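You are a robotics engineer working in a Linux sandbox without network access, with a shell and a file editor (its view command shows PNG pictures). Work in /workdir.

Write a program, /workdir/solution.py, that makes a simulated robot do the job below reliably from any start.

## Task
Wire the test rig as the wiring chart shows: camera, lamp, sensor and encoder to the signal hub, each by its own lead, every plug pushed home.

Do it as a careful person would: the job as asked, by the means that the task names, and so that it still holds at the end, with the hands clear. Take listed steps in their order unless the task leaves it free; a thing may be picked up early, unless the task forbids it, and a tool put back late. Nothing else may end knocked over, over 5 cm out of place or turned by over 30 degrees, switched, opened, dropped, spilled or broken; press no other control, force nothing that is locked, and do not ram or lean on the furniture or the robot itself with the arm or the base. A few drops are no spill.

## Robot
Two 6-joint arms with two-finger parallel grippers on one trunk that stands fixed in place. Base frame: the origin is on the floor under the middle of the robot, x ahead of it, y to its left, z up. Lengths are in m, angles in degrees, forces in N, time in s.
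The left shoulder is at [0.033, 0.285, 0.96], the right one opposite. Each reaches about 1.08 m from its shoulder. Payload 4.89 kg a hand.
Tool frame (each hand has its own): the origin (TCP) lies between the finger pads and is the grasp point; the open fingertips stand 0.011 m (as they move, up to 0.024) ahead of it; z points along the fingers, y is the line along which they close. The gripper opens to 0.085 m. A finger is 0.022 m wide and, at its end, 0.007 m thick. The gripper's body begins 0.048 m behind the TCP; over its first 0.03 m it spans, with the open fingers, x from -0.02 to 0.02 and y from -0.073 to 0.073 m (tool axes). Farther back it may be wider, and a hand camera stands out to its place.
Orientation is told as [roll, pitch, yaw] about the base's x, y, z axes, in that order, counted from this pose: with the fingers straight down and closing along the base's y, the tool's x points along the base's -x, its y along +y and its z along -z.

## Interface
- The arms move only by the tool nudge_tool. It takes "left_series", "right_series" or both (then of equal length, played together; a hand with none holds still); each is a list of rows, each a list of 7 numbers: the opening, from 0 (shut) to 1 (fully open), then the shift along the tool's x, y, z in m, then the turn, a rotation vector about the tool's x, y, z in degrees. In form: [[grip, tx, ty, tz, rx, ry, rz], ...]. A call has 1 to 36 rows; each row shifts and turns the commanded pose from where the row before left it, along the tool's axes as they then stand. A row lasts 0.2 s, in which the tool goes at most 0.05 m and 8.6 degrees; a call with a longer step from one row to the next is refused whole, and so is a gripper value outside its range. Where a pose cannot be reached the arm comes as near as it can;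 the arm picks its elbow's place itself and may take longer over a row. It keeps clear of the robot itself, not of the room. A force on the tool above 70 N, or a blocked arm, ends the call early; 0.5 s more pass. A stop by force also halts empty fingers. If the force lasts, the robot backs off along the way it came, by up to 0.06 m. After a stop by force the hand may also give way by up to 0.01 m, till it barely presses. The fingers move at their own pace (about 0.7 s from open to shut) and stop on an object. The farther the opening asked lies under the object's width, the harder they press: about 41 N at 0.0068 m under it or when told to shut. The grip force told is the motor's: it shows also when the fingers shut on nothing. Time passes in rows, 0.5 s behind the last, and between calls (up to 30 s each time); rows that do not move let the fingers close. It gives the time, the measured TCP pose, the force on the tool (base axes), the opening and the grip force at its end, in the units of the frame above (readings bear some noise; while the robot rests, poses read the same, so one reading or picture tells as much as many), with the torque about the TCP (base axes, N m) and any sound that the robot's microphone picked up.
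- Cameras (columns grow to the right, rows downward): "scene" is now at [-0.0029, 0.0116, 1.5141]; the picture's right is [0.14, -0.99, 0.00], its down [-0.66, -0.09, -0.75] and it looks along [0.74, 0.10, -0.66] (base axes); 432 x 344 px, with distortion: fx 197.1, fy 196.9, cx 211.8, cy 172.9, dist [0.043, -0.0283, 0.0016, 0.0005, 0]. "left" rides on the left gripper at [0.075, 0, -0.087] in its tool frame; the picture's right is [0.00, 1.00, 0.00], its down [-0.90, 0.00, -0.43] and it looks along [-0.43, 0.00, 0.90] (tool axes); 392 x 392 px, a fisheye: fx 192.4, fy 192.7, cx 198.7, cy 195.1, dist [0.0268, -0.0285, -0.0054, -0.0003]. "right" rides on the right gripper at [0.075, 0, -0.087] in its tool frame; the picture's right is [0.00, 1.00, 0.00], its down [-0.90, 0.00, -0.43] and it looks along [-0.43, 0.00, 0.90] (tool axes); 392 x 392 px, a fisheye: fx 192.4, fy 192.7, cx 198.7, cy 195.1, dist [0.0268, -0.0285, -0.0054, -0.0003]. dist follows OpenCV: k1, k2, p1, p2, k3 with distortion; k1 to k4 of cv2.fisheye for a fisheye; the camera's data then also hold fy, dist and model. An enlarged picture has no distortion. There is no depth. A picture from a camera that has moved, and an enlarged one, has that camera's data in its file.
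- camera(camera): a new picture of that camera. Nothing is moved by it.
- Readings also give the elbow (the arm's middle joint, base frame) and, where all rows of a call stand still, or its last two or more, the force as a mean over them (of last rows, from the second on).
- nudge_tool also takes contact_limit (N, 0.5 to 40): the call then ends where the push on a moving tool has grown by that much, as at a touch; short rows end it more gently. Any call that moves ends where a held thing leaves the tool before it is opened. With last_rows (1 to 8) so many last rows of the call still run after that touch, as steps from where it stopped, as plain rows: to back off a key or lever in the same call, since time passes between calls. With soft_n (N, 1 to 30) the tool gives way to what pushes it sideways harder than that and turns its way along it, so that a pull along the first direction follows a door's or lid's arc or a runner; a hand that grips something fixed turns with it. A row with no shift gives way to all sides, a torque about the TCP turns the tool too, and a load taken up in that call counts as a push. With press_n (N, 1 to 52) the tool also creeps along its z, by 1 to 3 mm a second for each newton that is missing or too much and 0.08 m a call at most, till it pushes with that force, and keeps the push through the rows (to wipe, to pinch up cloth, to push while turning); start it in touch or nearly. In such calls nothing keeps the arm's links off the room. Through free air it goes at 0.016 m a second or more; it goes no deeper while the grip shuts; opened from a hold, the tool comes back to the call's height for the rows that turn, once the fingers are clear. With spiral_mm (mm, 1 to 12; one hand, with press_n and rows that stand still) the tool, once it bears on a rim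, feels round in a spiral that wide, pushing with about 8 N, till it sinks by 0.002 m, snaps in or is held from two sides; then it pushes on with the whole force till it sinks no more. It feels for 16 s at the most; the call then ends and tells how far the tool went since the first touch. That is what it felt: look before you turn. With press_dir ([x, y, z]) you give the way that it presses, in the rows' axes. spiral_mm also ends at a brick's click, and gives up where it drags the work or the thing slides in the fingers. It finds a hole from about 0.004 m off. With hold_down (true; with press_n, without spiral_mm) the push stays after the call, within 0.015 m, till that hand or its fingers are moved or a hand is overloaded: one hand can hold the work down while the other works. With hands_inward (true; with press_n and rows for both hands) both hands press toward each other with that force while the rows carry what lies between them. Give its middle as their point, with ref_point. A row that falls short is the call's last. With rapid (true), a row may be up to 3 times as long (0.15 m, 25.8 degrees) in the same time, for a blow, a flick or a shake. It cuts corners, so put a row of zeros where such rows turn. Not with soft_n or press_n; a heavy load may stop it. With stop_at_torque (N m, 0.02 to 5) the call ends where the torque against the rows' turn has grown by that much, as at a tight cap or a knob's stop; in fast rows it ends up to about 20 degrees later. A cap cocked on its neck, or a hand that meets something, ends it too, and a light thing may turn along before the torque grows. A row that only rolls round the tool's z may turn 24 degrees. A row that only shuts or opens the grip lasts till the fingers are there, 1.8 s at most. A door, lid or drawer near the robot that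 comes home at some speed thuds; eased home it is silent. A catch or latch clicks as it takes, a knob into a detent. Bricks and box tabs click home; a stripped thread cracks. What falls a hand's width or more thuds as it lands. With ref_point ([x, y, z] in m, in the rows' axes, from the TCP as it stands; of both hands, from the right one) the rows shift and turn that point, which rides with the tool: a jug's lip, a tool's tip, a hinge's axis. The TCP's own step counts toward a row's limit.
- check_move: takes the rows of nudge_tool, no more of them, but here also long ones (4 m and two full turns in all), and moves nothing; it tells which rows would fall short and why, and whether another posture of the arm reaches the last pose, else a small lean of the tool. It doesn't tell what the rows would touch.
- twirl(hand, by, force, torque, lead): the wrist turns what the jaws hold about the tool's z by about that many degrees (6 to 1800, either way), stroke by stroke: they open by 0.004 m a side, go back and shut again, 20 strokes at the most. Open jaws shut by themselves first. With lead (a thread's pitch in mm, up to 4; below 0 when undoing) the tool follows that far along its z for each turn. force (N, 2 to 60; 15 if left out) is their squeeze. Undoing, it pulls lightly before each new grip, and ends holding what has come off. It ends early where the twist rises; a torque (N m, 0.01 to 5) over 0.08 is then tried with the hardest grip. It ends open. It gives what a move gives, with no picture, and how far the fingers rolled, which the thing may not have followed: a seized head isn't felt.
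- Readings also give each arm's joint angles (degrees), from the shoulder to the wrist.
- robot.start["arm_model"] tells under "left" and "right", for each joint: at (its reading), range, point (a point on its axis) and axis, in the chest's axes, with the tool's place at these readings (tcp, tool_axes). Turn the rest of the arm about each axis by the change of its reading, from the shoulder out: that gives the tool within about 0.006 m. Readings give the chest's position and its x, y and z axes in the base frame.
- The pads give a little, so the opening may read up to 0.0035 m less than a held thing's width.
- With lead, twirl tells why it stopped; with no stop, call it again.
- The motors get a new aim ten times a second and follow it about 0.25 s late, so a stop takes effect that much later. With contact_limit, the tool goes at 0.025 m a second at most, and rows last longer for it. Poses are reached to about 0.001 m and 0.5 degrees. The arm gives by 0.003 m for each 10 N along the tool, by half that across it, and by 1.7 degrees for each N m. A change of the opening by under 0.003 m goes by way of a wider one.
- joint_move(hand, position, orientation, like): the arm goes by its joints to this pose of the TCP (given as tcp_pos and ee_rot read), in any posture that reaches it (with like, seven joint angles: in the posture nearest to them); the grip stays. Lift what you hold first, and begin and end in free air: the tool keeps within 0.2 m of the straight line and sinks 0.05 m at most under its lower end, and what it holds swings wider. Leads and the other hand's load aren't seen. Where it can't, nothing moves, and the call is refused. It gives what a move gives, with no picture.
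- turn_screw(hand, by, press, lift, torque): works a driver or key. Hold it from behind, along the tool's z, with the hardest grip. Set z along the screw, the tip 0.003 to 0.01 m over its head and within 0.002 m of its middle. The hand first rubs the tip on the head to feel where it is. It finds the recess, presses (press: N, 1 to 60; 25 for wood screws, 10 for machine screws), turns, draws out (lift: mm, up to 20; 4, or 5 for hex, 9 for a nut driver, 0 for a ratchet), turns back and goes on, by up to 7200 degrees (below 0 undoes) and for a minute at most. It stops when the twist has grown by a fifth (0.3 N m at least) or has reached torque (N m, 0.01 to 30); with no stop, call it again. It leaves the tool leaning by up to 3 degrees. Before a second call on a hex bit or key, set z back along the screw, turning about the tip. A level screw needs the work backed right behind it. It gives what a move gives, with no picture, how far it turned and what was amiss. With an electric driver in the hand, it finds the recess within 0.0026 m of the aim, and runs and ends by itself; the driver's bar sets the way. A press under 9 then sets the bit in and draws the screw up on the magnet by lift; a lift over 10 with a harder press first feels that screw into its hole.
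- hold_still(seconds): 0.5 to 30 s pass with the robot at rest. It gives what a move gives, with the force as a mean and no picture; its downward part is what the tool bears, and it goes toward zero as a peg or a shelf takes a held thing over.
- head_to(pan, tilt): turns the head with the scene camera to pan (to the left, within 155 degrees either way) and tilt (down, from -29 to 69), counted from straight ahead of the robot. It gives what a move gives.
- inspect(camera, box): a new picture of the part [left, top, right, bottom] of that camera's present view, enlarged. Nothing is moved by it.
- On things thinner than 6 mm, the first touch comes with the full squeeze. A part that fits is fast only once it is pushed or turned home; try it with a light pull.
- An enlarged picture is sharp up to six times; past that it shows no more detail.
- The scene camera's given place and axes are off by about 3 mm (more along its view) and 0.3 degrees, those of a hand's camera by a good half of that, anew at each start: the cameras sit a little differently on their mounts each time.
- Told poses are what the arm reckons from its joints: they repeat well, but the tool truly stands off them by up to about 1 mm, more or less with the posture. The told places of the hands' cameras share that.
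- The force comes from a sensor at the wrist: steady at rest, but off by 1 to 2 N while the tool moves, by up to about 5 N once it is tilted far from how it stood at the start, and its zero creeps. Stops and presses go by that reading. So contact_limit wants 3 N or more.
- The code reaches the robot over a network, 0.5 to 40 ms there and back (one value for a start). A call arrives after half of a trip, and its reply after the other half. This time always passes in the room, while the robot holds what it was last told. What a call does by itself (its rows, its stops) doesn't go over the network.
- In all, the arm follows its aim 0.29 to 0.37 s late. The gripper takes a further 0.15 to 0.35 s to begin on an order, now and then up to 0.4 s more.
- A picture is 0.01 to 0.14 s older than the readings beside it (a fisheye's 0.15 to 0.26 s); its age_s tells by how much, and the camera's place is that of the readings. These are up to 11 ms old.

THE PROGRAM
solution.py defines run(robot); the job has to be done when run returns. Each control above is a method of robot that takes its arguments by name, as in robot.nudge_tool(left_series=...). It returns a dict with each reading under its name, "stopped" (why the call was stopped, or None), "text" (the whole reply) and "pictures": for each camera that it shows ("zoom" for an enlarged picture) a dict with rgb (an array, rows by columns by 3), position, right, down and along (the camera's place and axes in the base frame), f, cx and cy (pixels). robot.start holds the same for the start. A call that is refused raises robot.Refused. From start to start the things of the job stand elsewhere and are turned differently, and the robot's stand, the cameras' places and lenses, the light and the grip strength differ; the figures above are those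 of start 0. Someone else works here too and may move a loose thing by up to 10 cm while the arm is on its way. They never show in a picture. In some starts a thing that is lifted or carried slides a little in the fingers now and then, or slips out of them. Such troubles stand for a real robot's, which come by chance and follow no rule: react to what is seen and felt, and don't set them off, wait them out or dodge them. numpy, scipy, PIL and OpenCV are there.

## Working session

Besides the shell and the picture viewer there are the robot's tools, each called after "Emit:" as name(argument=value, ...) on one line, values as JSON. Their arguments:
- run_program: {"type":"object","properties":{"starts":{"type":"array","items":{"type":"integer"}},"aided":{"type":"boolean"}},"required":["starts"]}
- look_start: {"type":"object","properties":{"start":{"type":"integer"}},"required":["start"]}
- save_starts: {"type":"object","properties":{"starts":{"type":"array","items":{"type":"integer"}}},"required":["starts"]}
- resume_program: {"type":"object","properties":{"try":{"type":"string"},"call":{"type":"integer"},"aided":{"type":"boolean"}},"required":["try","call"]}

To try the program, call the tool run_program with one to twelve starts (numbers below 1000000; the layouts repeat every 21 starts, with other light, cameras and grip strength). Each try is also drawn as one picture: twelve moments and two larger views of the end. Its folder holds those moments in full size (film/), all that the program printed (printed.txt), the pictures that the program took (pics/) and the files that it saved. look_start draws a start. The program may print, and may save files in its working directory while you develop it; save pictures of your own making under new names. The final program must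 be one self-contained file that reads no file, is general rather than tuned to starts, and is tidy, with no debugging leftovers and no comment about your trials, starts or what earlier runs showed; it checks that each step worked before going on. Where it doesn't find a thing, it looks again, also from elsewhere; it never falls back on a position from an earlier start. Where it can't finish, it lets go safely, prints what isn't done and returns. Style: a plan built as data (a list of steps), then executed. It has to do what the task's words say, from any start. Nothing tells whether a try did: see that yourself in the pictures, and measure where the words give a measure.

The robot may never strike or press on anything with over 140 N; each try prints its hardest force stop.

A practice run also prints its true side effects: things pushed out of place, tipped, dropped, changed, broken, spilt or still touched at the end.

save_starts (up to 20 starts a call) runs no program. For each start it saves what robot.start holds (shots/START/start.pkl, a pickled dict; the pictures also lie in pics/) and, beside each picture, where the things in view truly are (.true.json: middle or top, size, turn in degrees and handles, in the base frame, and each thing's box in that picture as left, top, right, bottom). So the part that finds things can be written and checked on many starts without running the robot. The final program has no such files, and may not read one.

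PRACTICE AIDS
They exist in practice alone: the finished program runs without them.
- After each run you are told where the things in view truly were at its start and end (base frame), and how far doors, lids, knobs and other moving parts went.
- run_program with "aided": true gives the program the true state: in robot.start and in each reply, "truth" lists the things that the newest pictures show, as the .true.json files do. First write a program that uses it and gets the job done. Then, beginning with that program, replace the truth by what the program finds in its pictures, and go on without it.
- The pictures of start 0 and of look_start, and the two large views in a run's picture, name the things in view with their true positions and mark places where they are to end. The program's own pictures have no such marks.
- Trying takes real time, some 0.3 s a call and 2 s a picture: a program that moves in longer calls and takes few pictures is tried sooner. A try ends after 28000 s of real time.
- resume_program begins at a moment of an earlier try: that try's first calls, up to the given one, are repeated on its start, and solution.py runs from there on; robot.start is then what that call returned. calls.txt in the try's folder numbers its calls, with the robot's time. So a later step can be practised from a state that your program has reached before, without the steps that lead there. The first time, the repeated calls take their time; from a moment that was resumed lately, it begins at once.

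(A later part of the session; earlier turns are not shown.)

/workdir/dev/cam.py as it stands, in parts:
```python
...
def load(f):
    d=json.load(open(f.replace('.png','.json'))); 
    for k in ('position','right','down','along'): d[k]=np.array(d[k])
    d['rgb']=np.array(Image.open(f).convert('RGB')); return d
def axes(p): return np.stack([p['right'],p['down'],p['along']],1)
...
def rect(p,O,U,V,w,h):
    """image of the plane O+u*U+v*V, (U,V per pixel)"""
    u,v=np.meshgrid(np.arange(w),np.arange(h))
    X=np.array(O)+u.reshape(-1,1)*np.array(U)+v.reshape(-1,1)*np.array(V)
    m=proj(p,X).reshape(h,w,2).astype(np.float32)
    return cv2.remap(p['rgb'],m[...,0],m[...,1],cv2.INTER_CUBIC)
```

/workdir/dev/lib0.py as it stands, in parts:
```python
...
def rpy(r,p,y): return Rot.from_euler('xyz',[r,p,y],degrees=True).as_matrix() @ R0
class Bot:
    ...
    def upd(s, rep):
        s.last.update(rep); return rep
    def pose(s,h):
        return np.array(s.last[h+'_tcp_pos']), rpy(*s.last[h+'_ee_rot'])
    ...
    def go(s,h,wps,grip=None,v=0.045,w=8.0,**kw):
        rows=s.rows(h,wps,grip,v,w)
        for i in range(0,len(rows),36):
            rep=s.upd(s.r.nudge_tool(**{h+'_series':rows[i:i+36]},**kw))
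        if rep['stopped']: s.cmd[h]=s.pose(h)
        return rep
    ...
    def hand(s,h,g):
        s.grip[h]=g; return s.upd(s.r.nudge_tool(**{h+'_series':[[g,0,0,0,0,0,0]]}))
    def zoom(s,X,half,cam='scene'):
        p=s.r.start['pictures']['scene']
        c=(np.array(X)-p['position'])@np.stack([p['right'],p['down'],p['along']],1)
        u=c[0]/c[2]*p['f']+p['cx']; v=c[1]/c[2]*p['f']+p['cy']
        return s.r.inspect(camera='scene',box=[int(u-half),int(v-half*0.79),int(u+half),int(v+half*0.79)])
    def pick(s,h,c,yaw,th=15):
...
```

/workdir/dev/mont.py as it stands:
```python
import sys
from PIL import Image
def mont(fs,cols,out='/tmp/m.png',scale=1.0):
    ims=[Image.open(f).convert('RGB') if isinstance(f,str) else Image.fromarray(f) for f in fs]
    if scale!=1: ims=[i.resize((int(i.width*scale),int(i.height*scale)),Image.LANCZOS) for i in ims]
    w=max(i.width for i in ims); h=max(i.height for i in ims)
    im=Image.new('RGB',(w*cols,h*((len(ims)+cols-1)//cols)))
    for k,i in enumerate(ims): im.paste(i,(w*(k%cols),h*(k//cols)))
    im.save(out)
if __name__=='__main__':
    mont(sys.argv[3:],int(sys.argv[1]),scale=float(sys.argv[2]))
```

View /tmp/m.png

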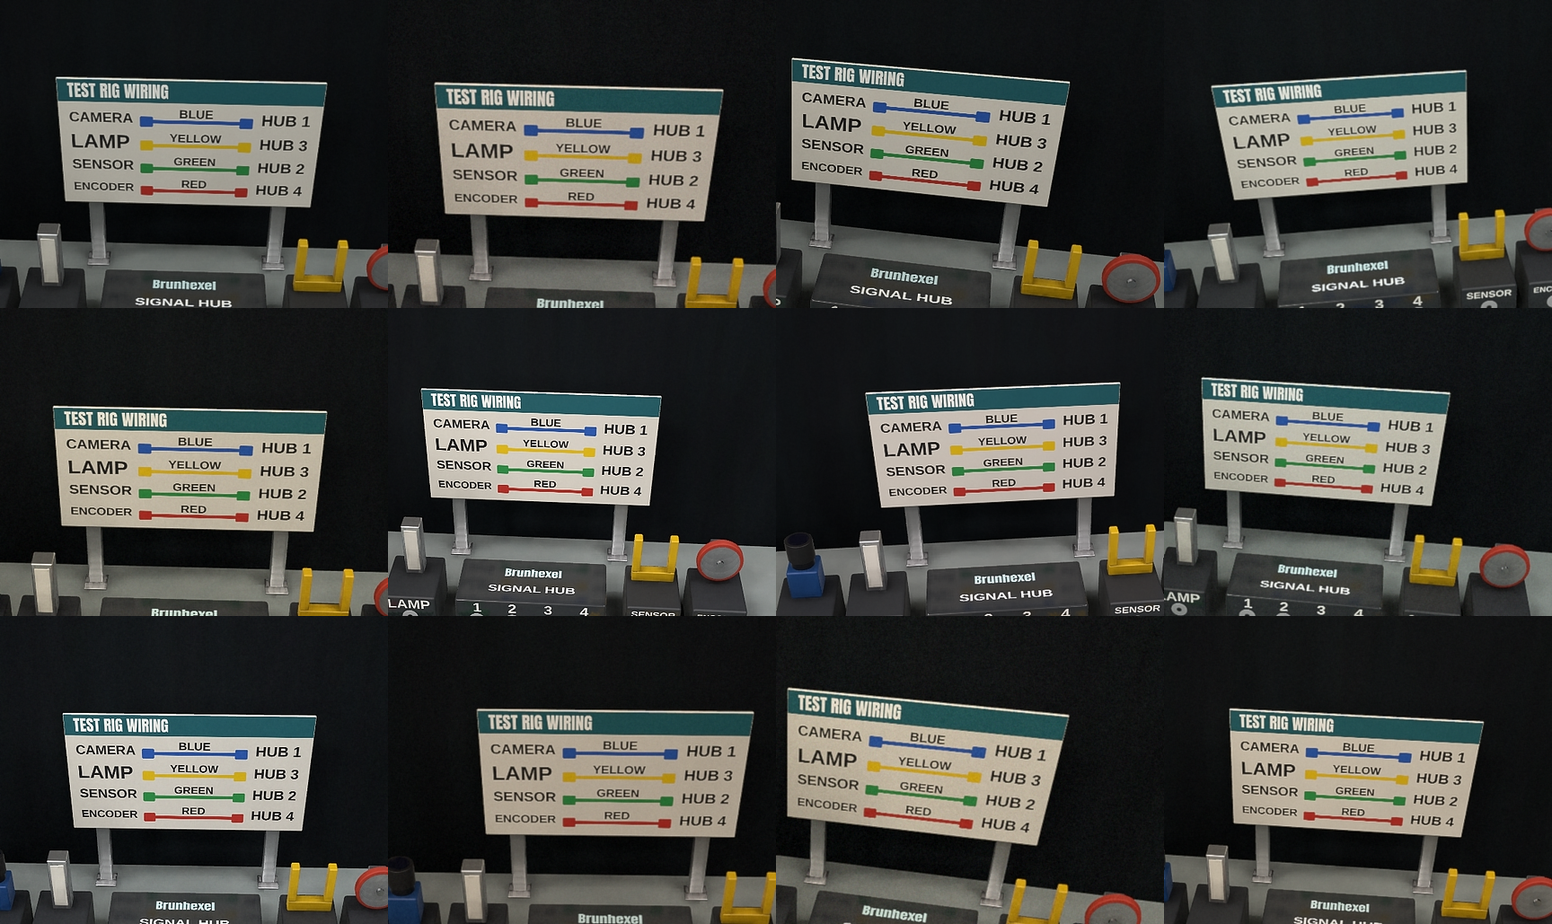

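View /tmp/m2.png

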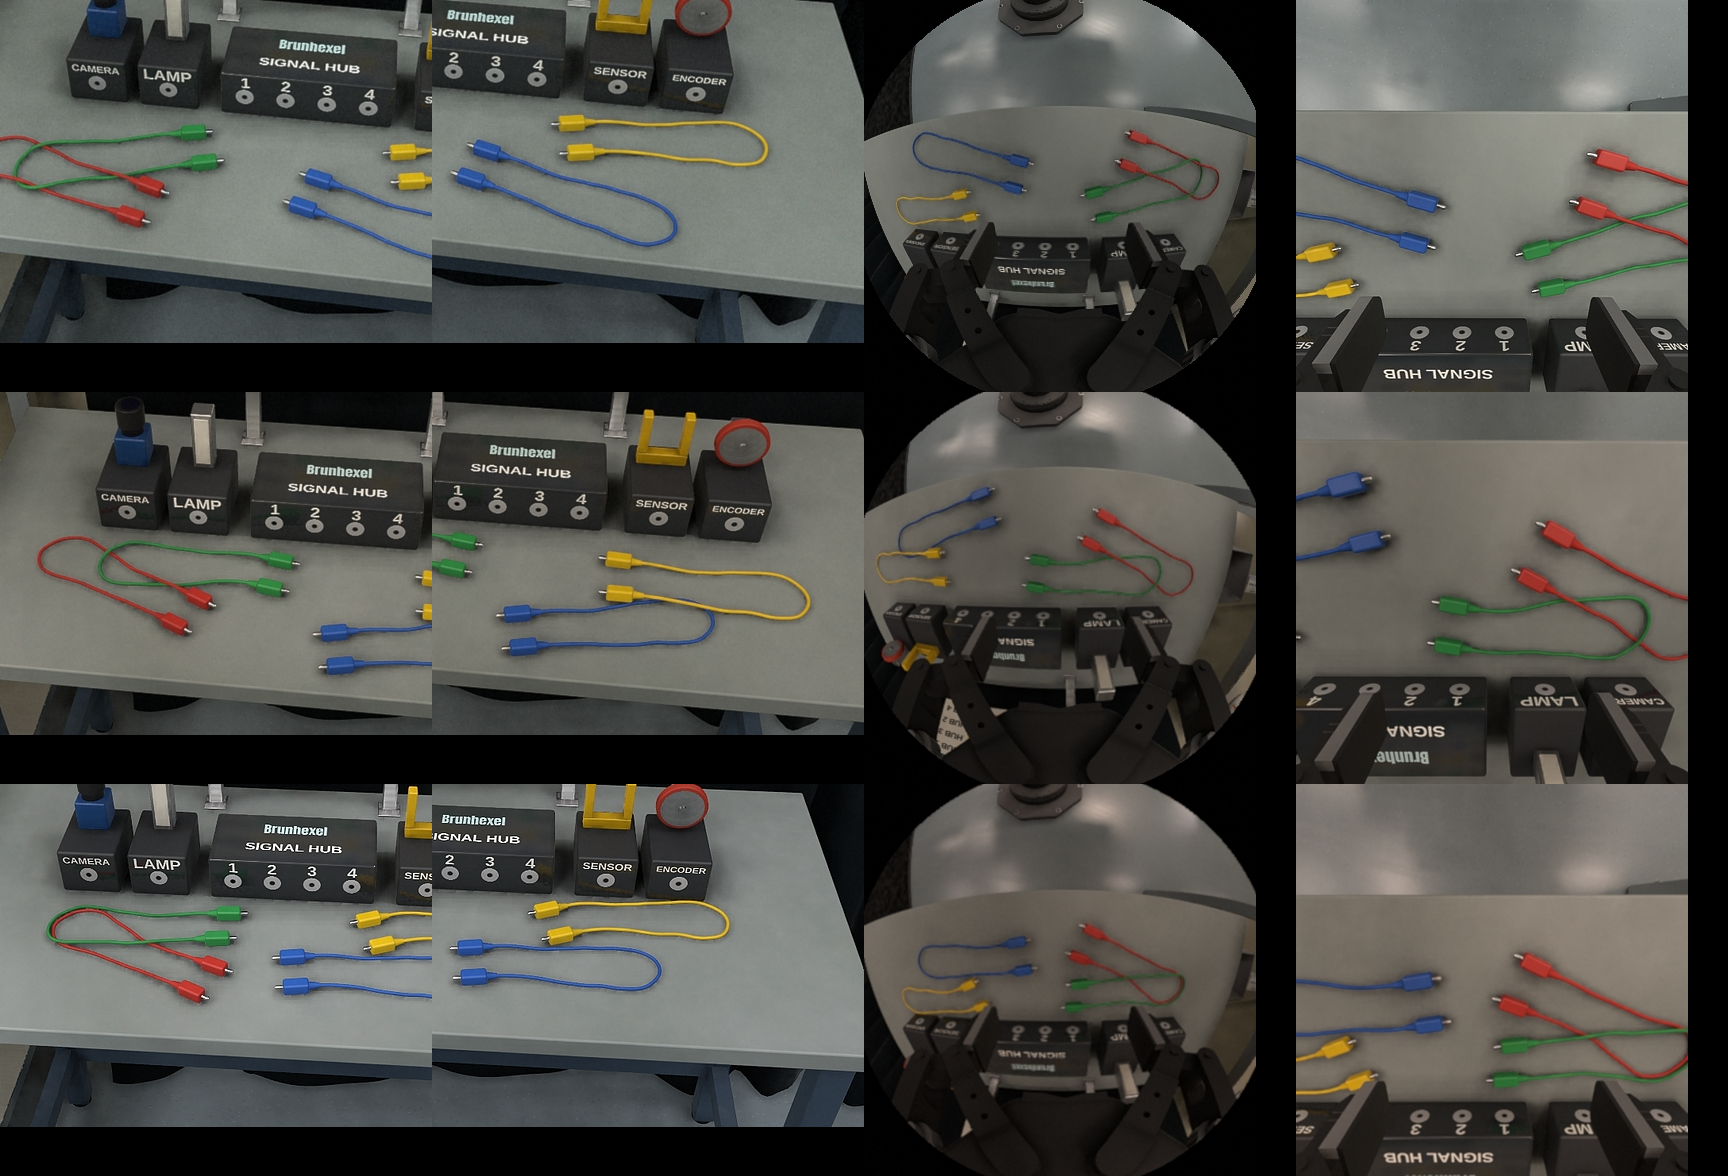

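```bash
cd /workdir && cat dev/lib0.py > solution.py; cat >> solution.py <<'EOF'
def heard(rep): return [l for l in rep['text'].split('\n') if not l.startswith(('left','right','chest','head','clock'))]
def run(robot):
    b=Bot(robot)
    h='left'; th=20
    log=open('log.txt','w')
    def show(tag,rep=None):
        l=b.last
        print(tag,l['clock'],l[h+'_tcp_pos'],l[h+'_ee_rot'],'F',l[h+'_contact_force'],l['stopped'],heard(rep) if rep else '',file=log,flush=True)
    b.show=lambda *a:None
    b.go('right',[([0.55,-0.40,1.05],rpy(0,0,0))])
    tcp,R,tip=b.pick(h,[0.750,0.095],-92,th)
    box=[150,190,250,290]
    robot.inspect(camera=h,box=box); show('grip')
    b.go(h,[(tcp+[0,0,0.04],R)],v=0.02)
    robot.inspect(camera=h,box=box); show('up')
    S=np.array([0.824,0.039,0.770]); R=rpy(0,-th,0)
    q=S-R@tip
    print('q',q,file=log)
    b.go(h,[(q+[-0.04,0,0.02],R),(q+[-0.035,0,0.0],R)],v=0.02)
    robot.inspect(camera=h,box=box); show('standoff')
    for dy,dz in ((0,0),(2,0),(3,0),(4,0),(-3,0),(0,2),(0,-2),(0,3),(0,-3)):
        o=np.array([0,dy,dz])*1e-3
        b.go(h,[(q+o+[-0.004,0,0],R)],v=0.005); show('before %s %s'%(dy,dz))
        rep=b.go(h,[(q+o+[0.016,0,0],R)],v=0.0012,contact_limit=20); show('   in',rep)
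        p,Q=b.cmd[h]
        rep=b.go(h,[(np.array([q[0]-0.008,p[1],p[2]]),R)],v=0.004); show('   out',rep)
    robot.inspect(camera=h,box=box)
    o=np.array([0,3,3])*1e-3
    b.go(h,[(q+o+[-0.002,0,0],R)],v=0.005); show('before spiral')
    rep=b.upd(robot.nudge_tool(left_series=[[0,0,0,0,0,0,0]]*3,press_n=18,press_dir=[float(x) for x in R.T@[1,0,0]],spiral_mm=6)); show('spiral',rep)
    b.cmd[h]=b.pose(h)
    rep=b.upd(robot.hold_still(seconds=0.5)); show('still',rep)
    robot.inspect(camera=h,box=box)
    b.hand(h,0.35); show('open')
    p,Q=b.cmd[h]
    b.go(h,[(p+[-0.01,0,0.06],Q)]); robot.inspect(camera=h,box=[140,110,260,230]); show('above')
    b.go(h,[([0.55,0.12,1.0],rpy(0,0,0))])
    b.go('right',[([0.55,-0.2,1.05],rpy(0,0,0))])
    b.go('right',[([0.55,-0.15,1.10],rpy(0,-65,90))])
    robot.inspect(camera='right',box=[110,110,290,290]); show('side')
    b.go(h,[([0.55,0.12,1.0],rpy(0,0,90))])
    robot.inspect(camera='right',box=[110,110,290,290]); show('front')
    print(b.last['left_finger_gap'],file=log)
EOF
```

```text
(no output)
```

Emit:
run_program(starts=[0], aided=true)

```text
start 0: the program ran to its end; ended at 93 s after 50 calls; force stops 0; side effects: none; picture: runs/008_start0/film.png
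truly, at the start (base frame, m): blue lead middle [0.682, -0.098, 0.743]; blue plug middle [0.728, 0.022, 0.747], turned 170.0 degrees; blue plug middle [0.68, 0.031, 0.747], turned 170.0 degrees; yellow lead middle [0.745, -0.258, 0.743]; yellow plug middle [0.789, -0.137, 0.747], turned 171.0 degrees; yellow plug middle [0.742, -0.129, 0.747], turned 171.0 degrees; green lead middle [0.778, 0.22, 0.743]; green plug middle [0.75, 0.095, 0.747], turned -2.0 degrees; green plug middle [0.798, 0.093, 0.747], turned -2.0 degrees; red lead middle [0.665, 0.292, 0.743]; red plug middle [0.648, 0.164, 0.747], turned 3.0 degrees; red plug middle [0.696, 0.167, 0.747], turned 3.0 degrees
truly, at the end (base frame, m): blue lead middle [0.682, -0.098, 0.743]; blue plug middle [0.728, 0.022, 0.747], turned 170.0 degrees; blue plug middle [0.68, 0.031, 0.747], turned 170.0 degrees; yellow lead middle [0.745, -0.258, 0.743]; yellow plug middle [0.789, -0.137, 0.747], turned 171.0 degrees; yellow plug middle [0.742, -0.129, 0.747], turned 171.0 degrees; green lead middle [0.71, 0.127, 0.751]; green plug middle [0.808, 0.04, 0.771], turned 90.0 degrees; green plug middle [0.809, 0.082, 0.747], turned 34.0 degrees; red lead middle [0.661, 0.294, 0.743]; red plug middle [0.621, 0.168, 0.747], turned -9.0 degrees; red plug middle [0.696, 0.167, 0.747], turned 4.0 degrees
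```

```bash
cd /workdir; cat runs/008_start0/log.txt; python3 dev/mont.py 4 1 $(ls runs/008_start0/pics/*.png | tail -n +4)
```

```text
grip 7.8 [0.7504, 0.1028, 0.767] [0.0, -20.0, -92.0] F [-0.6, -0.2, 0.6] None 
up 9.0 [0.7501, 0.103, 0.8063] [0.0, -20.0, -92.0] F [-0.5, -0.2, -0.7] None 
q [0.79019079 0.03912754 0.7895    ]
standoff 12.5 [0.7551, 0.0392, 0.7894] [0.1, -19.9, -0.2] F [-2.2, 0.3, 0.3] None 
before 0 0 14.6 [0.7864, 0.0385, 0.7895] [0.1, -19.9, -0.2] F [-2.1, 0.1, -0.7] None 
   in 18.6 [0.8009, 0.0394, 0.7892] [0.1, -19.5, 0.2] F [-19.4, 5.5, 2.6] None ['heard: snap']
   out 20.7 [0.7826, 0.0386, 0.7902] [-0.2, -20.2, 0.0] F [-1.6, 0.6, -0.7] None ['heard: pop']
before 2 0 21.5 [0.7865, 0.0412, 0.7902] [-0.2, -20.1, 0.0] F [-2.1, 0.1, -1.0] None 
   in 25.5 [0.8008, 0.0397, 0.7896] [-0.1, -19.4, 0.0] F [-19.7, 0.0, 1.3] None ['heard: snap']
   out 27.6 [0.7826, 0.0407, 0.7901] [-0.2, -20.2, 0.0] F [-1.7, 0.2, -0.9] None ['heard: pop']
before 3 0 28.4 [0.7866, 0.0415, 0.7901] [-0.2, -20.1, 0.1] F [-2.0, 0.6, -0.9] None 
   in 32.5 [0.8011, 0.0399, 0.7895] [-0.3, -19.4, -0.1] F [-18.5, -2.8, 1.1] None ['heard: snap']
   out 34.5 [0.7829, 0.0418, 0.7903] [-0.2, -20.2, 0.0] F [-1.6, 0.6, -0.7] None ['heard: pop']
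before 4 0 35.3 [0.7867, 0.0434, 0.7904] [-0.2, -20.1, 0.1] F [-2.3, 0.6, -1.0] None 
   in 39.4 [0.801, 0.04, 0.7894] [-0.4, -19.4, -0.3] F [-17.5, -4.7, 0.6] None ['heard: snap']
   out 41.4 [0.7833, 0.0429, 0.7908] [-0.2, -20.2, 0.0] F [-1.4, 0.3, -0.9] None ['heard: pop']
before -3 0 42.5 [0.7863, 0.0358, 0.7908] [-0.2, -20.2, 0.0] F [-2.2, 0.6, -1.4] None 
   in 45.4 [0.7916, 0.0353, 0.7904] [0.1, -19.6, 0.0] F [-4.2, 0.4, -1.0] stopped in row 12 (left hand): the force on the tool changed by as much as was asked; the commanded pose now lies on the row's line, as far along as the tool got ["stopped in row 12 (left hand): the force on the tool changed by as much as was asked; the commanded pose now lies on the row's line, as far along as the tool got"]
   out 46.6 [0.783, 0.0362, 0.7906] [-0.3, -20.2, 0.1] F [-1.5, 0.2, -0.5] None []
before 0 2 47.6 [0.7867, 0.0397, 0.7917] [-0.4, -20.2, 0.1] F [-1.9, 0.3, -1.1] None 
   in 51.7 [0.8008, 0.0397, 0.7895] [-0.1, -19.7, 0.1] F [-20.4, 2.2, -0.6] None ['heard: snap']
   out 53.7 [0.7831, 0.0397, 0.7919] [-0.3, -20.6, 0.1] F [-1.6, 0.7, -1.4] None ['heard: pop']
before 0 -2 54.8 [0.7873, 0.0403, 0.7877] [-0.3, -20.6, 0.1] F [-2.1, 0.3, -0.5] None 
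   in 59.0 [0.8007, 0.0398, 0.7891] [0.0, -20.3, 0.1] F [-5.3, 1.3, 1.5] stopped in row 17 (left hand): the force on the tool changed by as much as was asked; the commanded pose now lies on the row's line, as far along as the tool got ['heard: snap', "stopped in row 17 (left hand): the force on the tool changed by as much as was asked; the commanded pose now lies on the row's line, as far along as the tool got"]
   out 60.6 [0.7829, 0.0399, 0.7881] [-0.1, -20.2, 0.1] F [-1.5, 0.5, -1.0] None ['heard: pop']
before 0 3 61.7 [0.7863, 0.0394, 0.7912] [-0.1, -20.2, 0.1] F [-2.6, -0.2, -1.5] None 
   in 65.7 [0.8009, 0.0395, 0.7897] [0.1, -19.4, 0.1] F [-17.7, 2.3, -2.2] None ['heard: snap']
   out 67.8 [0.7828, 0.0393, 0.7917] [-0.1, -20.3, 0.1] F [-1.2, 0.3, -0.8] None ['heard: pop']
before 0 -3 68.8 [0.7869, 0.0386, 0.7862] [-0.1, -20.2, 0.1] F [-1.9, 0.6, -0.6] None 
   in 71.7 [0.7916, 0.039, 0.7852] [-0.2, -19.8, 0.2] F [-4.2, 0.6, -1.7] stopped in row 12 (left hand): the force on the tool changed by as much as was asked; the commanded pose now lies on the row's line, as far along as the tool got ["stopped in row 12 (left hand): the force on the tool changed by as much as was asked; the commanded pose now lies on the row's line, as far along as the tool got"]
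   out 72.9 [0.7834, 0.0389, 0.7856] [-0.2, -20.3, -0.3] F [-1.7, 1.0, -1.0] None []
before spiral 74.0 [0.7889, 0.0422, 0.7925] [-0.2, -20.3, -0.3] F [-1.9, 0.2, -1.1] None 
spiral 78.7 [0.8015, 0.0401, 0.7907] [-1.5, -17.5, 0.3] F [-4.1, -0.2, 0.3] stopped in row 3 (left hand): it sank and bears again, or is held from two sides; the commanded pose is now the measured one ['the left tool went since the first touch: [0.0096, -0.0021, -0.0023]', 'heard: snap', 'stopped in row 3 (left hand): it sank and bears again, or is held from two sides; the commanded pose is now the measured one']
still 79.8 [0.8015, 0.0401, 0.7907] [-1.5, -17.5, 0.3] F [-2.8, 0.1, -0.6] None []
open 81.2 [0.8015, 0.0402, 0.7907] [-1.5, -17.5, 0.3] F [-1.7, 0.5, -0.2] None 
above 82.3 [0.7915, 0.0402, 0.8498] [-1.5, -17.5, 0.3] F [-1.4, 0.9, -1.0] None 
side 89.6 [0.5508, 0.1196, 1.0006] [0.2, 0.2, -0.1] F [-1.1, 0.4, 0.1] None 
front 92.7 [0.5508, 0.1197, 1.0002] [0.2, -0.1, 90.0] F [-0.4, 0.4, 0.2] None 
0.0297
```

View /tmp/m.png

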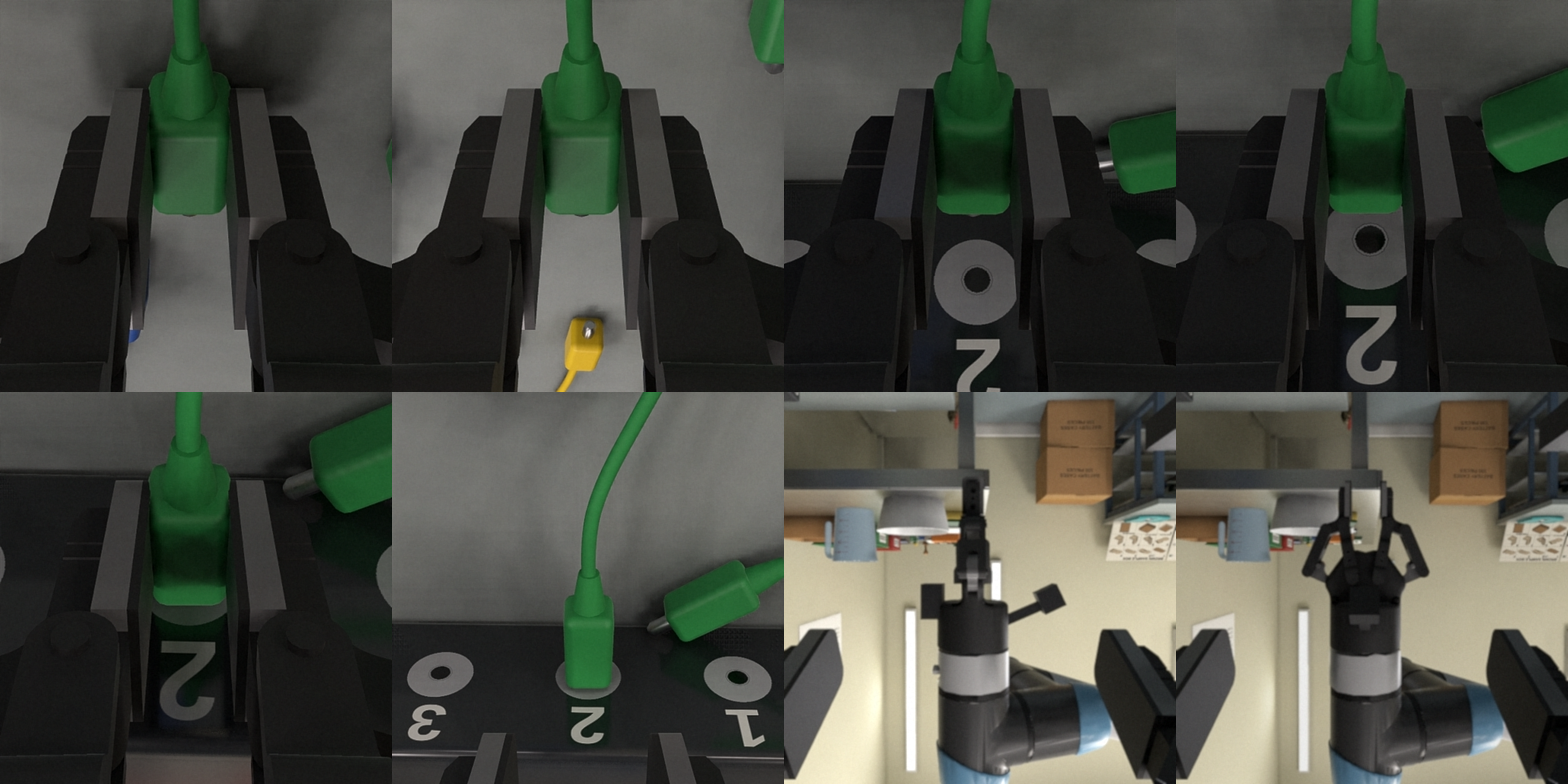

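```bash
cd /workdir && cat > /tmp/a.py <<'EOF'
import sys,glob; sys.path.insert(0,'/workdir/dev')
from cam import *; from mont import mont
fs=sorted(glob.glob('runs/008_start0/pics/*zoom.png'))[-2:]
ims=[]
for f in fs:
    p=load(f); s=0.0005
    im=rect(p,[0.5508-0.14,0.1196,1.0004+0.22],[s,0,0],[0,0,-s],560,520)
    im=(255*(im/255.)**0.55).astype(np.uint8).copy()
    for k in range(-14,15,2):
        cv2.line(im,(280+k*20,0),(280+k*20,520),(255,0,0) if k==0 else (0,160,255),1); cv2.putText(im,str(k*10),(282+k*20,10),0,0.33,(255,0,0))
    for k in range(-4,23,2):
        cv2.line(im,(0,440-k*20),(560,440-k*20),(255,0,0) if k==0 else (0,160,255),1); cv2.putText(im,str(k*10),(0,438-k*20),0,0.33,(255,0,0))
    ims.append(im)
mont(ims,2,scale=1.2)
# table extent
ims=[]
for s in (13,19):
    p=load(f'runs/007_start{s}/pics/002_scene.png')
    im=rect(p,[1.3,0.8,0.74],[0,-0.0025,0],[-0.0025,0,0],560,360).copy()
    for k in range(0,15): cv2.line(im,(k*40,0),(k*40,360),(0,160,255),1); cv2.putText(im,'%.1f'%(0.8-k*.1),(k*40+2,10),0,0.33,(255,255,0))
    for k in range(0,10): cv2.line(im,(0,k*40),(560,k*40),(0,160,255),1); cv2.putText(im,'%.1f'%(1.3-k*.1),(0,k*40-2),0,0.33,(255,255,0))
    ims.append(im)
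mont(ims,2,'/tmp/m2.png',1.2)
EOF
python3 /tmp/a.py
```

```text
(no output)
```

View /tmp/m.png

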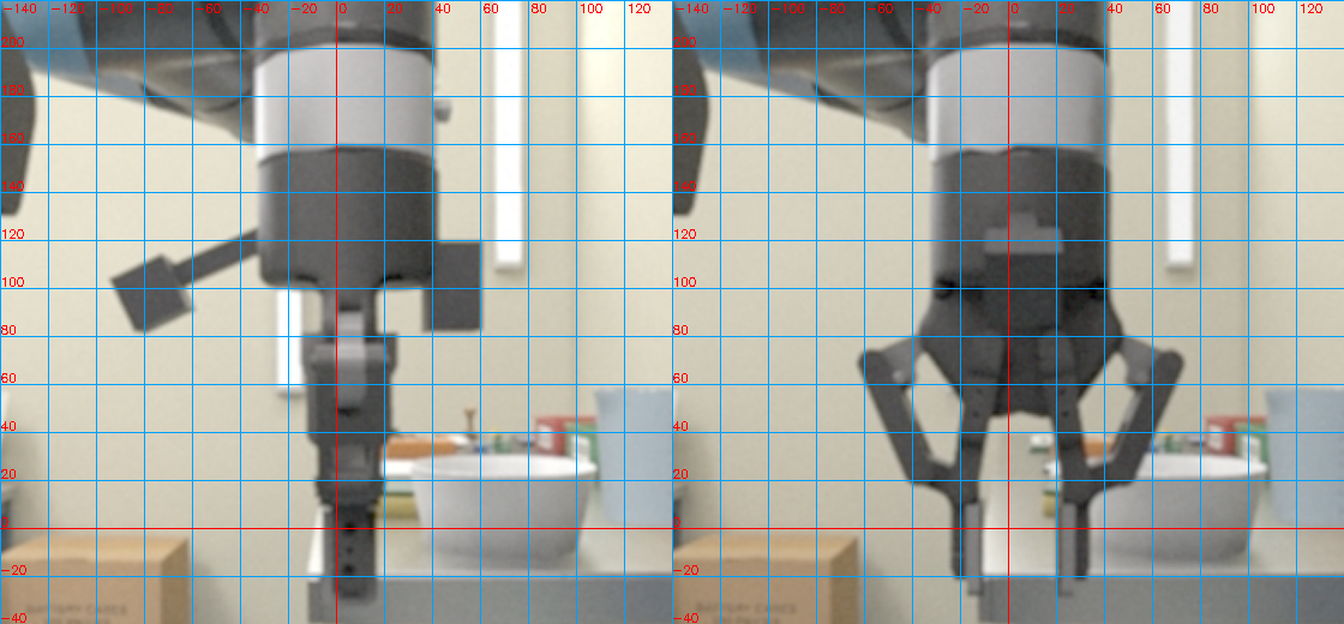

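View /tmp/m2.png

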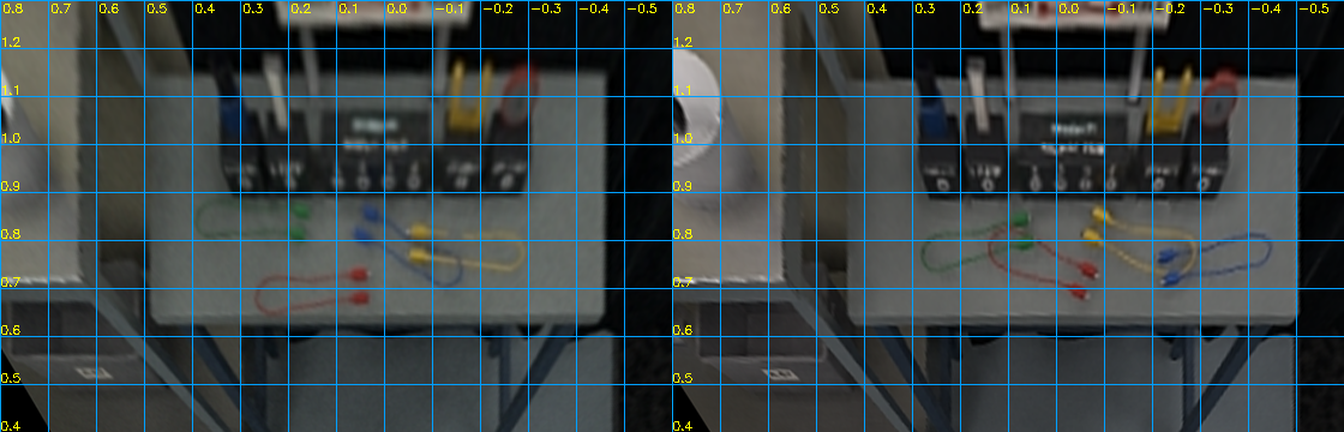

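```bash
mkdir -p /workdir/src && cd /workdir && cat > src/a_head.py <<'EOF'
"""Wires a test rig as its chart shows.

The head camera finds the sockets, reads the chart and maps the leads. Each lead is then
connected by short plans (lists of steps) that are made from the newest map: a plug that
can be gripped goes to a free socket of its lead; one that is covered, cramped or out of
reach is first moved to a clear spot. The hand cameras guide every grip and every push.
"""
from collections import namedtuple

import cv2
import numpy as np
from scipy.optimize import least_squares, linear_sum_assignment
from scipy.spatial.transform import Rotation

HANDS = {"left": 1, "right": -1}
HUES = {"red": 0, "yellow": 48, "green": 135, "blue": 220}
LABELS = {colour: number for number, colour in enumerate(HUES, 1)}
UP = np.array([0.0, 0.0, 1.0])

# Sizes of the parts, in m. A plug's frame lies in the middle of its body, x toward the pin.
PLUG_HALF = np.array([0.015, 0.0075, 0.0075])
PLUG_EDGE_RADIUS = 0.002
SLEEVE_END = -0.027
SLEEVE_RADII = (0.0035, 0.005)
PIN_LENGTH = 0.010
RING_RADIUS = 0.011
HOLE_RADIUS = 0.00325
PORT_PITCH = 0.050
SOCKET_HEIGHT = 0.030


class Setback(Exception):
    """A step did not work; the scene has to be looked at again."""


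def unit(vector):
    return vector / np.linalg.norm(vector, axis=-1, keepdims=True)


def level(yaw):
    """The level direction that lies yaw degrees to the left of the base's x."""
    return np.array([np.cos(np.radians(yaw)), np.sin(np.radians(yaw)), 0.0])


def heading(vector):
    return float(np.degrees(np.arctan2(vector[1], vector[0])))


def wrap(angle):
    return (angle + 180.0) % 360.0 - 180.0


def turned(roll=0.0, pitch=0.0, yaw=0.0):
    return Rotation.from_euler("xyz", [roll, pitch, yaw], degrees=True).as_matrix()


def grid(corner, across, down, columns, rows):
    """Points of a flat raster, rows by columns by 3."""
    u, v = np.meshgrid(np.arange(columns), np.arange(rows))
    return corner + u[..., None] * across + v[..., None] * down


class Pose(namedtuple("Pose", "at axes")):
    """A place and three axes (the columns of a matrix)."""

    def world(self, points):
        return np.asarray(points) @ self.axes.T + self.at

    def local(self, points):
        return (np.asarray(points) - self.at) @ self.axes

    def then(self, other):
        return Pose(self.world(other.at), self.axes @ other.axes)

    def inverse(self):
        return Pose(-self.at @ self.axes, self.axes.T)

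    def shifted(self, by):
        return Pose(self.at + by, self.axes)

    @property
    def ahead(self):
        return self.axes[:, 0]


EOF
cat > src/b_view.py <<'EOF'
# ---------------------------------------------------------------- pictures

class View:
    """A picture with the camera that took it."""

    def __init__(self, picture):
        self.rgb = np.asarray(picture["rgb"])
        self.pose = Pose(np.array(picture["position"], float),
                         np.stack([picture[key] for key in ("right", "down", "along")], 1))
        self.focal = np.array([picture["f"], picture.get("fy", picture["f"])])
        self.centre = np.array([picture["cx"], picture["cy"]])
        self.fisheye = picture.get("model") == "fisheye"
        self.size = np.array(self.rgb.shape[1::-1])

    def project(self, points):
        """Pixels of points: exact in enlarged pictures, good enough to aim in wide ones."""
        local = self.pose.local(points)
        if self.fisheye:
            off_axis = np.maximum(np.linalg.norm(local[..., :2], axis=-1, keepdims=True), 1e-9)
            flat = local[..., :2] * np.arctan2(off_axis, local[..., 2:]) / off_axis
        else:
            flat = local[..., :2] / np.maximum(local[..., 2:], 1e-6)
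        return flat * self.focal + self.centre

    def rays(self, pixels):
        flat = (np.asarray(pixels) - self.centre) / self.focal
        return unit(np.concatenate([flat, np.ones_like(flat[..., :1])], -1) @ self.pose.axes.T)

    def onto(self, points, plane_point, normal):
        """Slides points along their lines of sight onto a plane."""
        sight = np.asarray(points) - self.pose.at
        return self.pose.at + sight * ((plane_point - self.pose.at) @ normal / (sight @ normal))[..., None]

    def margin(self, points):
        """How many pixels inside the picture each point lies."""
        pixels = self.project(points)
        return np.minimum(pixels, self.size - 1 - pixels).min(-1)

    def sample(self, image, points, mode=cv2.INTER_LINEAR):
        pixels = self.project(points).astype(np.float32)
        return cv2.remap(image, pixels[..., 0], pixels[..., 1], mode)

    def grey(self):
        return self.rgb.astype(np.float32).mean(2)

    def balanced(self):
        """The picture with the colour cast of its grey parts taken out."""
        rgb = self.rgb.astype(np.float32)
        high, low = rgb.max(2), rgb.min(2)
        greys = rgb[(high - low < 0.3 * high) & (high > 50)]
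        if len(greys) > 500:
            cast = np.median(greys / greys.mean(1, keepdims=True), 0)
            rgb = rgb / cast.astype(np.float32)
        return rgb

    def colours(self):
        """Each pixel's lead colour (a value of LABELS, else 0) and its colourfulness."""
        rgb = cv2.GaussianBlur(self.balanced(), (0, 0), 0.6)
        hue, saturation, value = cv2.split(cv2.cvtColor(rgb, cv2.COLOR_RGB2HSV))
        chroma = saturation * value
        labels = np.zeros(hue.shape, np.uint8)
        for colour, middle in HUES.items():
            labels[(np.abs(wrap(hue - middle)) < 24) & (saturation > 0.3) & (chroma > 20)] = LABELS[colour]
        return labels, chroma


def mosaic(views, images, points, mode=cv2.INTER_LINEAR):
    """Samples a raster of points, each from the picture that shows it best."""
    best = np.argmax([view.margin(points) for view in views], 0)
    return np.choose(best, [view.sample(image, points, mode) for view, image in zip(views, images)])


def peaks(score, threshold, spacing):
    """Local maxima as (value, column, row), best first, to a fraction of a pixel."""
    size = 2 * int(spacing) + 1
    tops = (score > threshold) & (score >= cv2.dilate(score, np.ones((size, size), np.uint8)))
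    found = []
    for row, column in np.argwhere(tops[1:-1, 1:-1]) + 1:
        lines = score[row, column - 1:column + 2], score[row - 1:row + 2, column]
        shift = [0.5 * (a - c) / min(a - 2 * b + c, -1e-9) for a, b, c in lines]
        found.append((float(score[row, column]), column + shift[0], row + shift[1]))
    return sorted(found, reverse=True)


def ring_match(image, pixel, radius):
    """How well each spot of a head-on picture matches a socket's ring, out to a radius."""
    half = int(round(radius / pixel))
    distance = pixel * np.hypot(*np.mgrid[-half:half + 1, -half:half + 1])
    ring = np.clip(np.minimum(distance - HOLE_RADIUS, RING_RADIUS - distance) / pixel + 0.5, 0, 1)
    ring = cv2.GaussianBlur(ring.astype(np.float32), (0, 0), 0.7)
    return np.pad(cv2.matchTemplate(image, ring, cv2.TM_CCOEFF_NORMED), half)


def spot_socket(view, socket, reach, radius=0.013):
    """Where the ring near an expected socket shows on that socket's face, or None."""
    pixel = 0.0004
    half = int((reach + radius) / pixel) + 2
    across, down = -pixel * socket.axes[:, 1], -pixel * UP
    corner = socket.at - half * (across + down)
    image = view.sample(view.grey(), grid(corner, across, down, 2 * half + 1, 2 * half + 1))
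    found = peaks(ring_match(image, pixel, radius), 0.75, 10)
    return corner + found[0][1] * across + found[0][2] * down if found else None


EOF
cat > src/c_rig.py <<'EOF'
# ---------------------------------------------------------------- the rig and its chart

Link = namedtuple("Link", "colour device port")


def rings_in(views, middle):
    """Socket rings in head camera pictures, on an upright plane through a point."""
    pixel = 0.001
    across, down = np.array([0.0, -pixel, 0.0]), -pixel * UP
    corner = middle - 500 * across - 250 * down
    image = mosaic(views, [view.grey() for view in views], grid(corner, across, down, 1000, 500))
    score = np.max([ring_match(image, pixel * scale, 0.0135) for scale in (0.75, 0.87, 1.0, 1.15, 1.3)], 0)
    rings = np.array([corner + u * across + v * down for _, u, v in peaks(score, 0.68, 12)[:30]])
    row = []
    for first in range(len(rings)):
        for second in range(first):
            along = unit(rings[first] - rings[second])
            near = np.linalg.norm(np.cross(rings - rings[first], along), axis=1) < 0.003
            if abs(along[2]) < 0.3 and near.sum() > len(row):
                row = list(rings[near])
    return np.array(sorted(row, key=lambda ring: -ring[1]))


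class Rig:
    """The row of sockets. Its frame lies on the bench under the middle of the row, x into the faces."""

    def __init__(self, view, rings):
        sight = view.onto(rings, rings.mean(0), UP) - view.pose.at
        gaps = np.linalg.norm(np.diff(sight, axis=0), axis=1)
        first = int(np.argmin([gaps[k:k + 3].sum() for k in range(len(gaps) - 2)]))
        places = view.pose.at + sight * 3 * PORT_PITCH / gaps[first:first + 3].sum()
        slope = np.polyfit(places[:, 1], places[:, 0], 1)[0]
        self.frame = Pose(places.mean(0) - SOCKET_HEIGHT * UP, turned(yaw=-np.degrees(np.arctan(slope))))
        self.offsets = self.frame.local(places)[:, 1]
        self.ports = list(range(first, first + 4))
        self.devices = [k for k in range(len(places)) if k not in self.ports]

    def socket(self, number):
        return Pose(self.frame.world([0.0, self.offsets[number], SOCKET_HEIGHT]), self.frame.axes)

    def seat(self, number):
        """The pose of a plug that is home in a socket."""
        socket = self.socket(number)
        return socket.shifted(-PLUG_HALF[0] * socket.ahead)

    def labels(self, views):
        """The lettering over each socket, as ink pictures."""
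        pixel = 0.0005
        inks = []
        for number in range(len(self.offsets)):
            socket = self.socket(number)
            half = 0.015 if number in self.ports else 0.033
            points = grid(socket.world([0.0, half, 0.0315]), -pixel * socket.axes[:, 1], -pixel * UP,
                          int(2 * half / pixel), 39)
            view = max(views, key=lambda view: view.margin(socket.at))
            inks.append(view.sample(view.grey(), points, cv2.INTER_CUBIC))
        return inks


def ink_mask(ink):
    low, high = np.percentile(ink, [30, 99])
    return ink > low + 0.45 * (high - low)


def lettering(ink):
    """Lettering cut to its bounds and brought to one size, for comparing."""
    rows, columns = np.nonzero(ink_mask(ink))
    cut = ink[rows.min():rows.max() + 1, columns.min():columns.max() + 1]
    shape = cv2.GaussianBlur(cv2.resize(cut, (64, 20), interpolation=cv2.INTER_LINEAR), (0, 0), 1.0).ravel()
    return unit(shape - shape.mean())


def last_letter(ink):
    columns = np.flatnonzero(ink_mask(ink).any(0))
    breaks = np.flatnonzero(np.diff(columns) > 2)
    first = columns[breaks[-1] + 1] if len(breaks) else columns[0]
    return ink[:, max(first - 2, 0):columns[-1] + 3]


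def pair_up(printed, labels):
    """For each piece of lettering the label that reads the same, or None if one is in doubt."""
    likeness = np.array([[lettering(a) @ lettering(b) for b in labels] for a in printed])
    rows, columns = linear_sum_assignment(-likeness)
    return columns if likeness[rows, columns].min() > 0.45 else None


def read_chart(view, middle, rig, labels):
    """The chart's rows from the top, or None. A row reads: device, coloured lead, hub port."""
    pixel = 0.0005
    across, down = -pixel * rig.frame.axes[:, 1], -pixel * UP
    points = grid(middle - 600 * across - 450 * down, across, down, 1200, 900)
    grey = view.sample(view.grey(), points, cv2.INTER_CUBIC)
    colours = view.sample(view.colours()[0], points, cv2.INTER_NEAREST)
    bright = (grey > 0.6 * np.percentile(grey, 98)).astype(np.uint8)
    bright = cv2.morphologyEx(bright, cv2.MORPH_OPEN, np.ones((7, 7), np.uint8))
    outlines = cv2.findContours(bright, cv2.RETR_EXTERNAL, cv2.CHAIN_APPROX_SIMPLE)[0]
    rows = []
    for colour, label in LABELS.items():
        _, _, boxes, middles = cv2.connectedComponentsWithStats((colours == label).astype(np.uint8))
        for (left, _, width, height, _), (column, row) in zip(boxes[1:], middles[1:]):
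            boards = [o for o in outlines if cv2.pointPolygonTest(o, (float(column), float(row)), False) > 0]
            if width > max(120, 5 * height) and boards:
                edge, _, span, _ = cv2.boundingRect(boards[0])
                ink = -grey[int(row - 0.115 * width):int(row + 0.07 * width)]
                rows.append((row, colour, ink[:, edge + 10:left - 6], ink[:, left + width + 6:edge + span - 10]))
    rows.sort(key=lambda row: row[0])
    if len({row[1] for row in rows}) != len(rig.devices) or len(rows) != len(rig.devices):
        return None
    devices = pair_up([row[2] for row in rows], [labels[k] for k in rig.devices])
    ports = pair_up([last_letter(row[3]) for row in rows], [labels[k] for k in rig.ports])
    if devices is None or ports is None:
        return None
    return [Link(row[1], rig.devices[d], rig.ports[p]) for row, d, p in zip(rows, devices, ports)]


EOF
cat > dev/t_rig.py <<'EOF'
import sys,glob,time; sys.path.insert(0,'/workdir/dev')
from cam import load; from mont import mont
exec(''.join(open(f).read() for f in sorted(glob.glob('/workdir/src/[a-c]_*.py'))))
np.set_printoptions(precision=4,suppress=True,linewidth=160)
ims=[]
for D in sorted(glob.glob('runs/007_*/pics/')):
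    t=time.time()
    vs=[View(load(D+n+'_zoom.png')) for n in ('004','005')]
    r=rings_in(vs,np.array([0.85,0,0.77]))
    if len(r)!=8: print(D,len(r)); continue
    rig=Rig(vs[0],r)
    labs=rig.labels(vs)
    _p=pair_up
    def pair_up(a,b):
        L=np.array([[lettering(x) @ lettering(y) for y in b] for x in a]); S=np.sort(L,1); print('   best',S[:,-1].round(2),'second',S[:,-2].round(2),end='')
        if len(ims)<32: ims.extend([np.repeat(cv2.normalize(x,None,0,255,cv2.NORM_MINMAX).astype(np.uint8)[...,None],3,2) for x in list(a)+list(b)])
        return _p(a,b)
    ch=read_chart(View(load(D+'003_zoom.png')),rig.frame.world([0.17,0,0.21]),rig,labs)
    pair_up=_p
    print('\n',D[9:-6],rig.frame.at,round(heading(rig.frame.ahead),2),rig.offsets,ch and [(l.colour[0],l.device,l.port) for l in ch],round(time.time()-t,2))
mont(ims,8)
EOF
python3 dev/t_rig.py
```

```text
   best [0.88 0.96 0.91 0.87] second [0.11 0.16 0.09 0.15]   best [0.95 0.95 0.94 0.96] second [0.32 0.6  0.63 0.02]
 start1 [0.872  0.0114 0.7361] 0.08 [ 0.2599  0.1699  0.075   0.025  -0.025  -0.075  -0.17   -0.26  ] [('b', 0, 2), ('y', 1, 4), ('g', 6, 3), ('r', 7, 5)] 0.58
   best [0.88 0.97 0.81 0.86] second [0.18 0.1  0.09 0.12]   best [0.95 0.9  0.89 0.96] second [0.37 0.52 0.61 0.21]
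 start10 [0.8332 0.0129 0.74  ] -0.08 [ 0.2599  0.1699  0.0751  0.025  -0.0249 -0.0749 -0.1701 -0.2601] [('b', 0, 2), ('y', 1, 4), ('g', 6, 3), ('r', 7, 5)] 0.39
   best [0.96 0.98 0.88 0.92] second [0.26 0.1  0.14 0.18]   best [0.97 0.97 0.95 0.96] second [0.36 0.56 0.58 0.09]
 start12 [0.8788 0.0679 0.7398] -0.0 [ 0.2602  0.1699  0.075   0.025  -0.0251 -0.075  -0.17   -0.26  ] [('b', 0, 2), ('y', 1, 4), ('g', 6, 3), ('r', 7, 5)] 0.35
   best [0.88 0.95 0.79 0.81] second [0.18 0.16 0.08 0.14]   best [0.92 0.91 0.82 0.86] second [0.34 0.59 0.44 0.25]
 start13 [0.8767 0.0146 0.7448] 0.18 [ 0.26    0.17    0.0751  0.0251 -0.0249 -0.0749 -0.1701 -0.2603] [('b', 0, 2), ('y', 1, 4), ('g', 6, 3), ('r', 7, 5)] 0.39
   best [0.92 0.98 0.94 0.9 ] second [0.22 0.13 0.11 0.17]   best [0.95 0.95 0.97 0.96] second [0.33 0.64 0.6  0.09]
 start14 [0.8262 0.0091 0.735 ] -0.17 [ 0.2599  0.17    0.0751  0.0251 -0.0249 -0.0749 -0.17   -0.2601] [('b', 0, 2), ('y', 1, 4), ('g', 6, 3), ('r', 7, 5)] 0.33
   best [0.89 0.94 0.94 0.89] second [0.19 0.14 0.08 0.16]   best [0.97 0.96 0.98 0.97] second [0.29 0.58 0.59 0.1 ]
 start17 [0.8755 0.0699 0.7406] -0.25 [ 0.2603  0.17    0.075   0.0249 -0.0252 -0.075  -0.17   -0.2599] [('b', 0, 2), ('y', 1, 4), ('g', 6, 3), ('r', 7, 5)] 0.39
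   best [0.92 0.98 0.94 0.86] second [0.21 0.12 0.1  0.12]   best [0.95 0.93 0.94 0.87] second [0.38 0.57 0.59 0.01]
 start19 [ 0.8778 -0.035   0.7398] 0.09 [ 0.26    0.1699  0.075   0.0251 -0.0249 -0.075  -0.17   -0.26  ] [('b', 0, 2), ('y', 1, 4), ('g', 6, 3), ('r', 7, 5)] 0.4
   best [0.9  0.95 0.84 0.88] second [0.18 0.11 0.08 0.13]   best [0.92 0.94 0.91 0.94] second [0.28 0.5  0.61 0.07]
 start2 [0.8793 0.0607 0.741 ] 0.43 [ 0.2599  0.1699  0.0751  0.0252 -0.0249 -0.0749 -0.17   -0.2603] [('b', 0, 2), ('y', 1, 4), ('g', 6, 3), ('r', 7, 5)] 0.4
   best [0.94 0.95 0.87 0.9 ] second [0.18 0.12 0.18 0.17]   best [0.97 0.86 0.95 0.92] second [ 0.25  0.53  0.6  -0.03]
 start3 [0.8204 0.0107 0.7434] 0.41 [ 0.2594  0.1699  0.0752  0.0253 -0.0248 -0.0748 -0.17   -0.2602] [('b', 0, 2), ('y', 1, 4), ('g', 6, 3), ('r', 7, 5)] 0.43
   best [0.87 0.94 0.83 0.74] second [0.17 0.12 0.12 0.08]   best [0.94 0.8  0.89 0.86] second [0.37 0.55 0.45 0.33]
 start6 [ 0.8241 -0.0381  0.7391] -0.11 [ 0.2597  0.1699  0.0751  0.025  -0.025  -0.0749 -0.1699 -0.2599] [('b', 0, 2), ('y', 1, 4), ('g', 6, 3), ('r', 7, 5)] 0.42
   best [0.81 0.93 0.85 0.83] second [0.17 0.09 0.09 0.02]   best [0.95 0.9  0.93 0.96] second [0.36 0.57 0.58 0.17]
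 start8 [0.8208 0.0701 0.7393] 0.19 [ 0.2601  0.17    0.075   0.025  -0.0251 -0.075  -0.17   -0.26  ] [('b', 0, 2), ('y', 1, 4), ('g', 6, 3), ('r', 7, 5)] 0.43
   best [0.91 0.94 0.76 0.89] second [0.17 0.1  0.11 0.13]   best [0.88 0.81 0.92 0.94] second [0.36 0.54 0.53 0.28]
 start9 [0.8243 0.0135 0.7403] -0.01 [ 0.26    0.1699  0.075   0.025  -0.025  -0.075  -0.17   -0.2599] [('b', 0, 2), ('y', 1, 4), ('g', 6, 3), ('r', 7, 5)] 0.38
```

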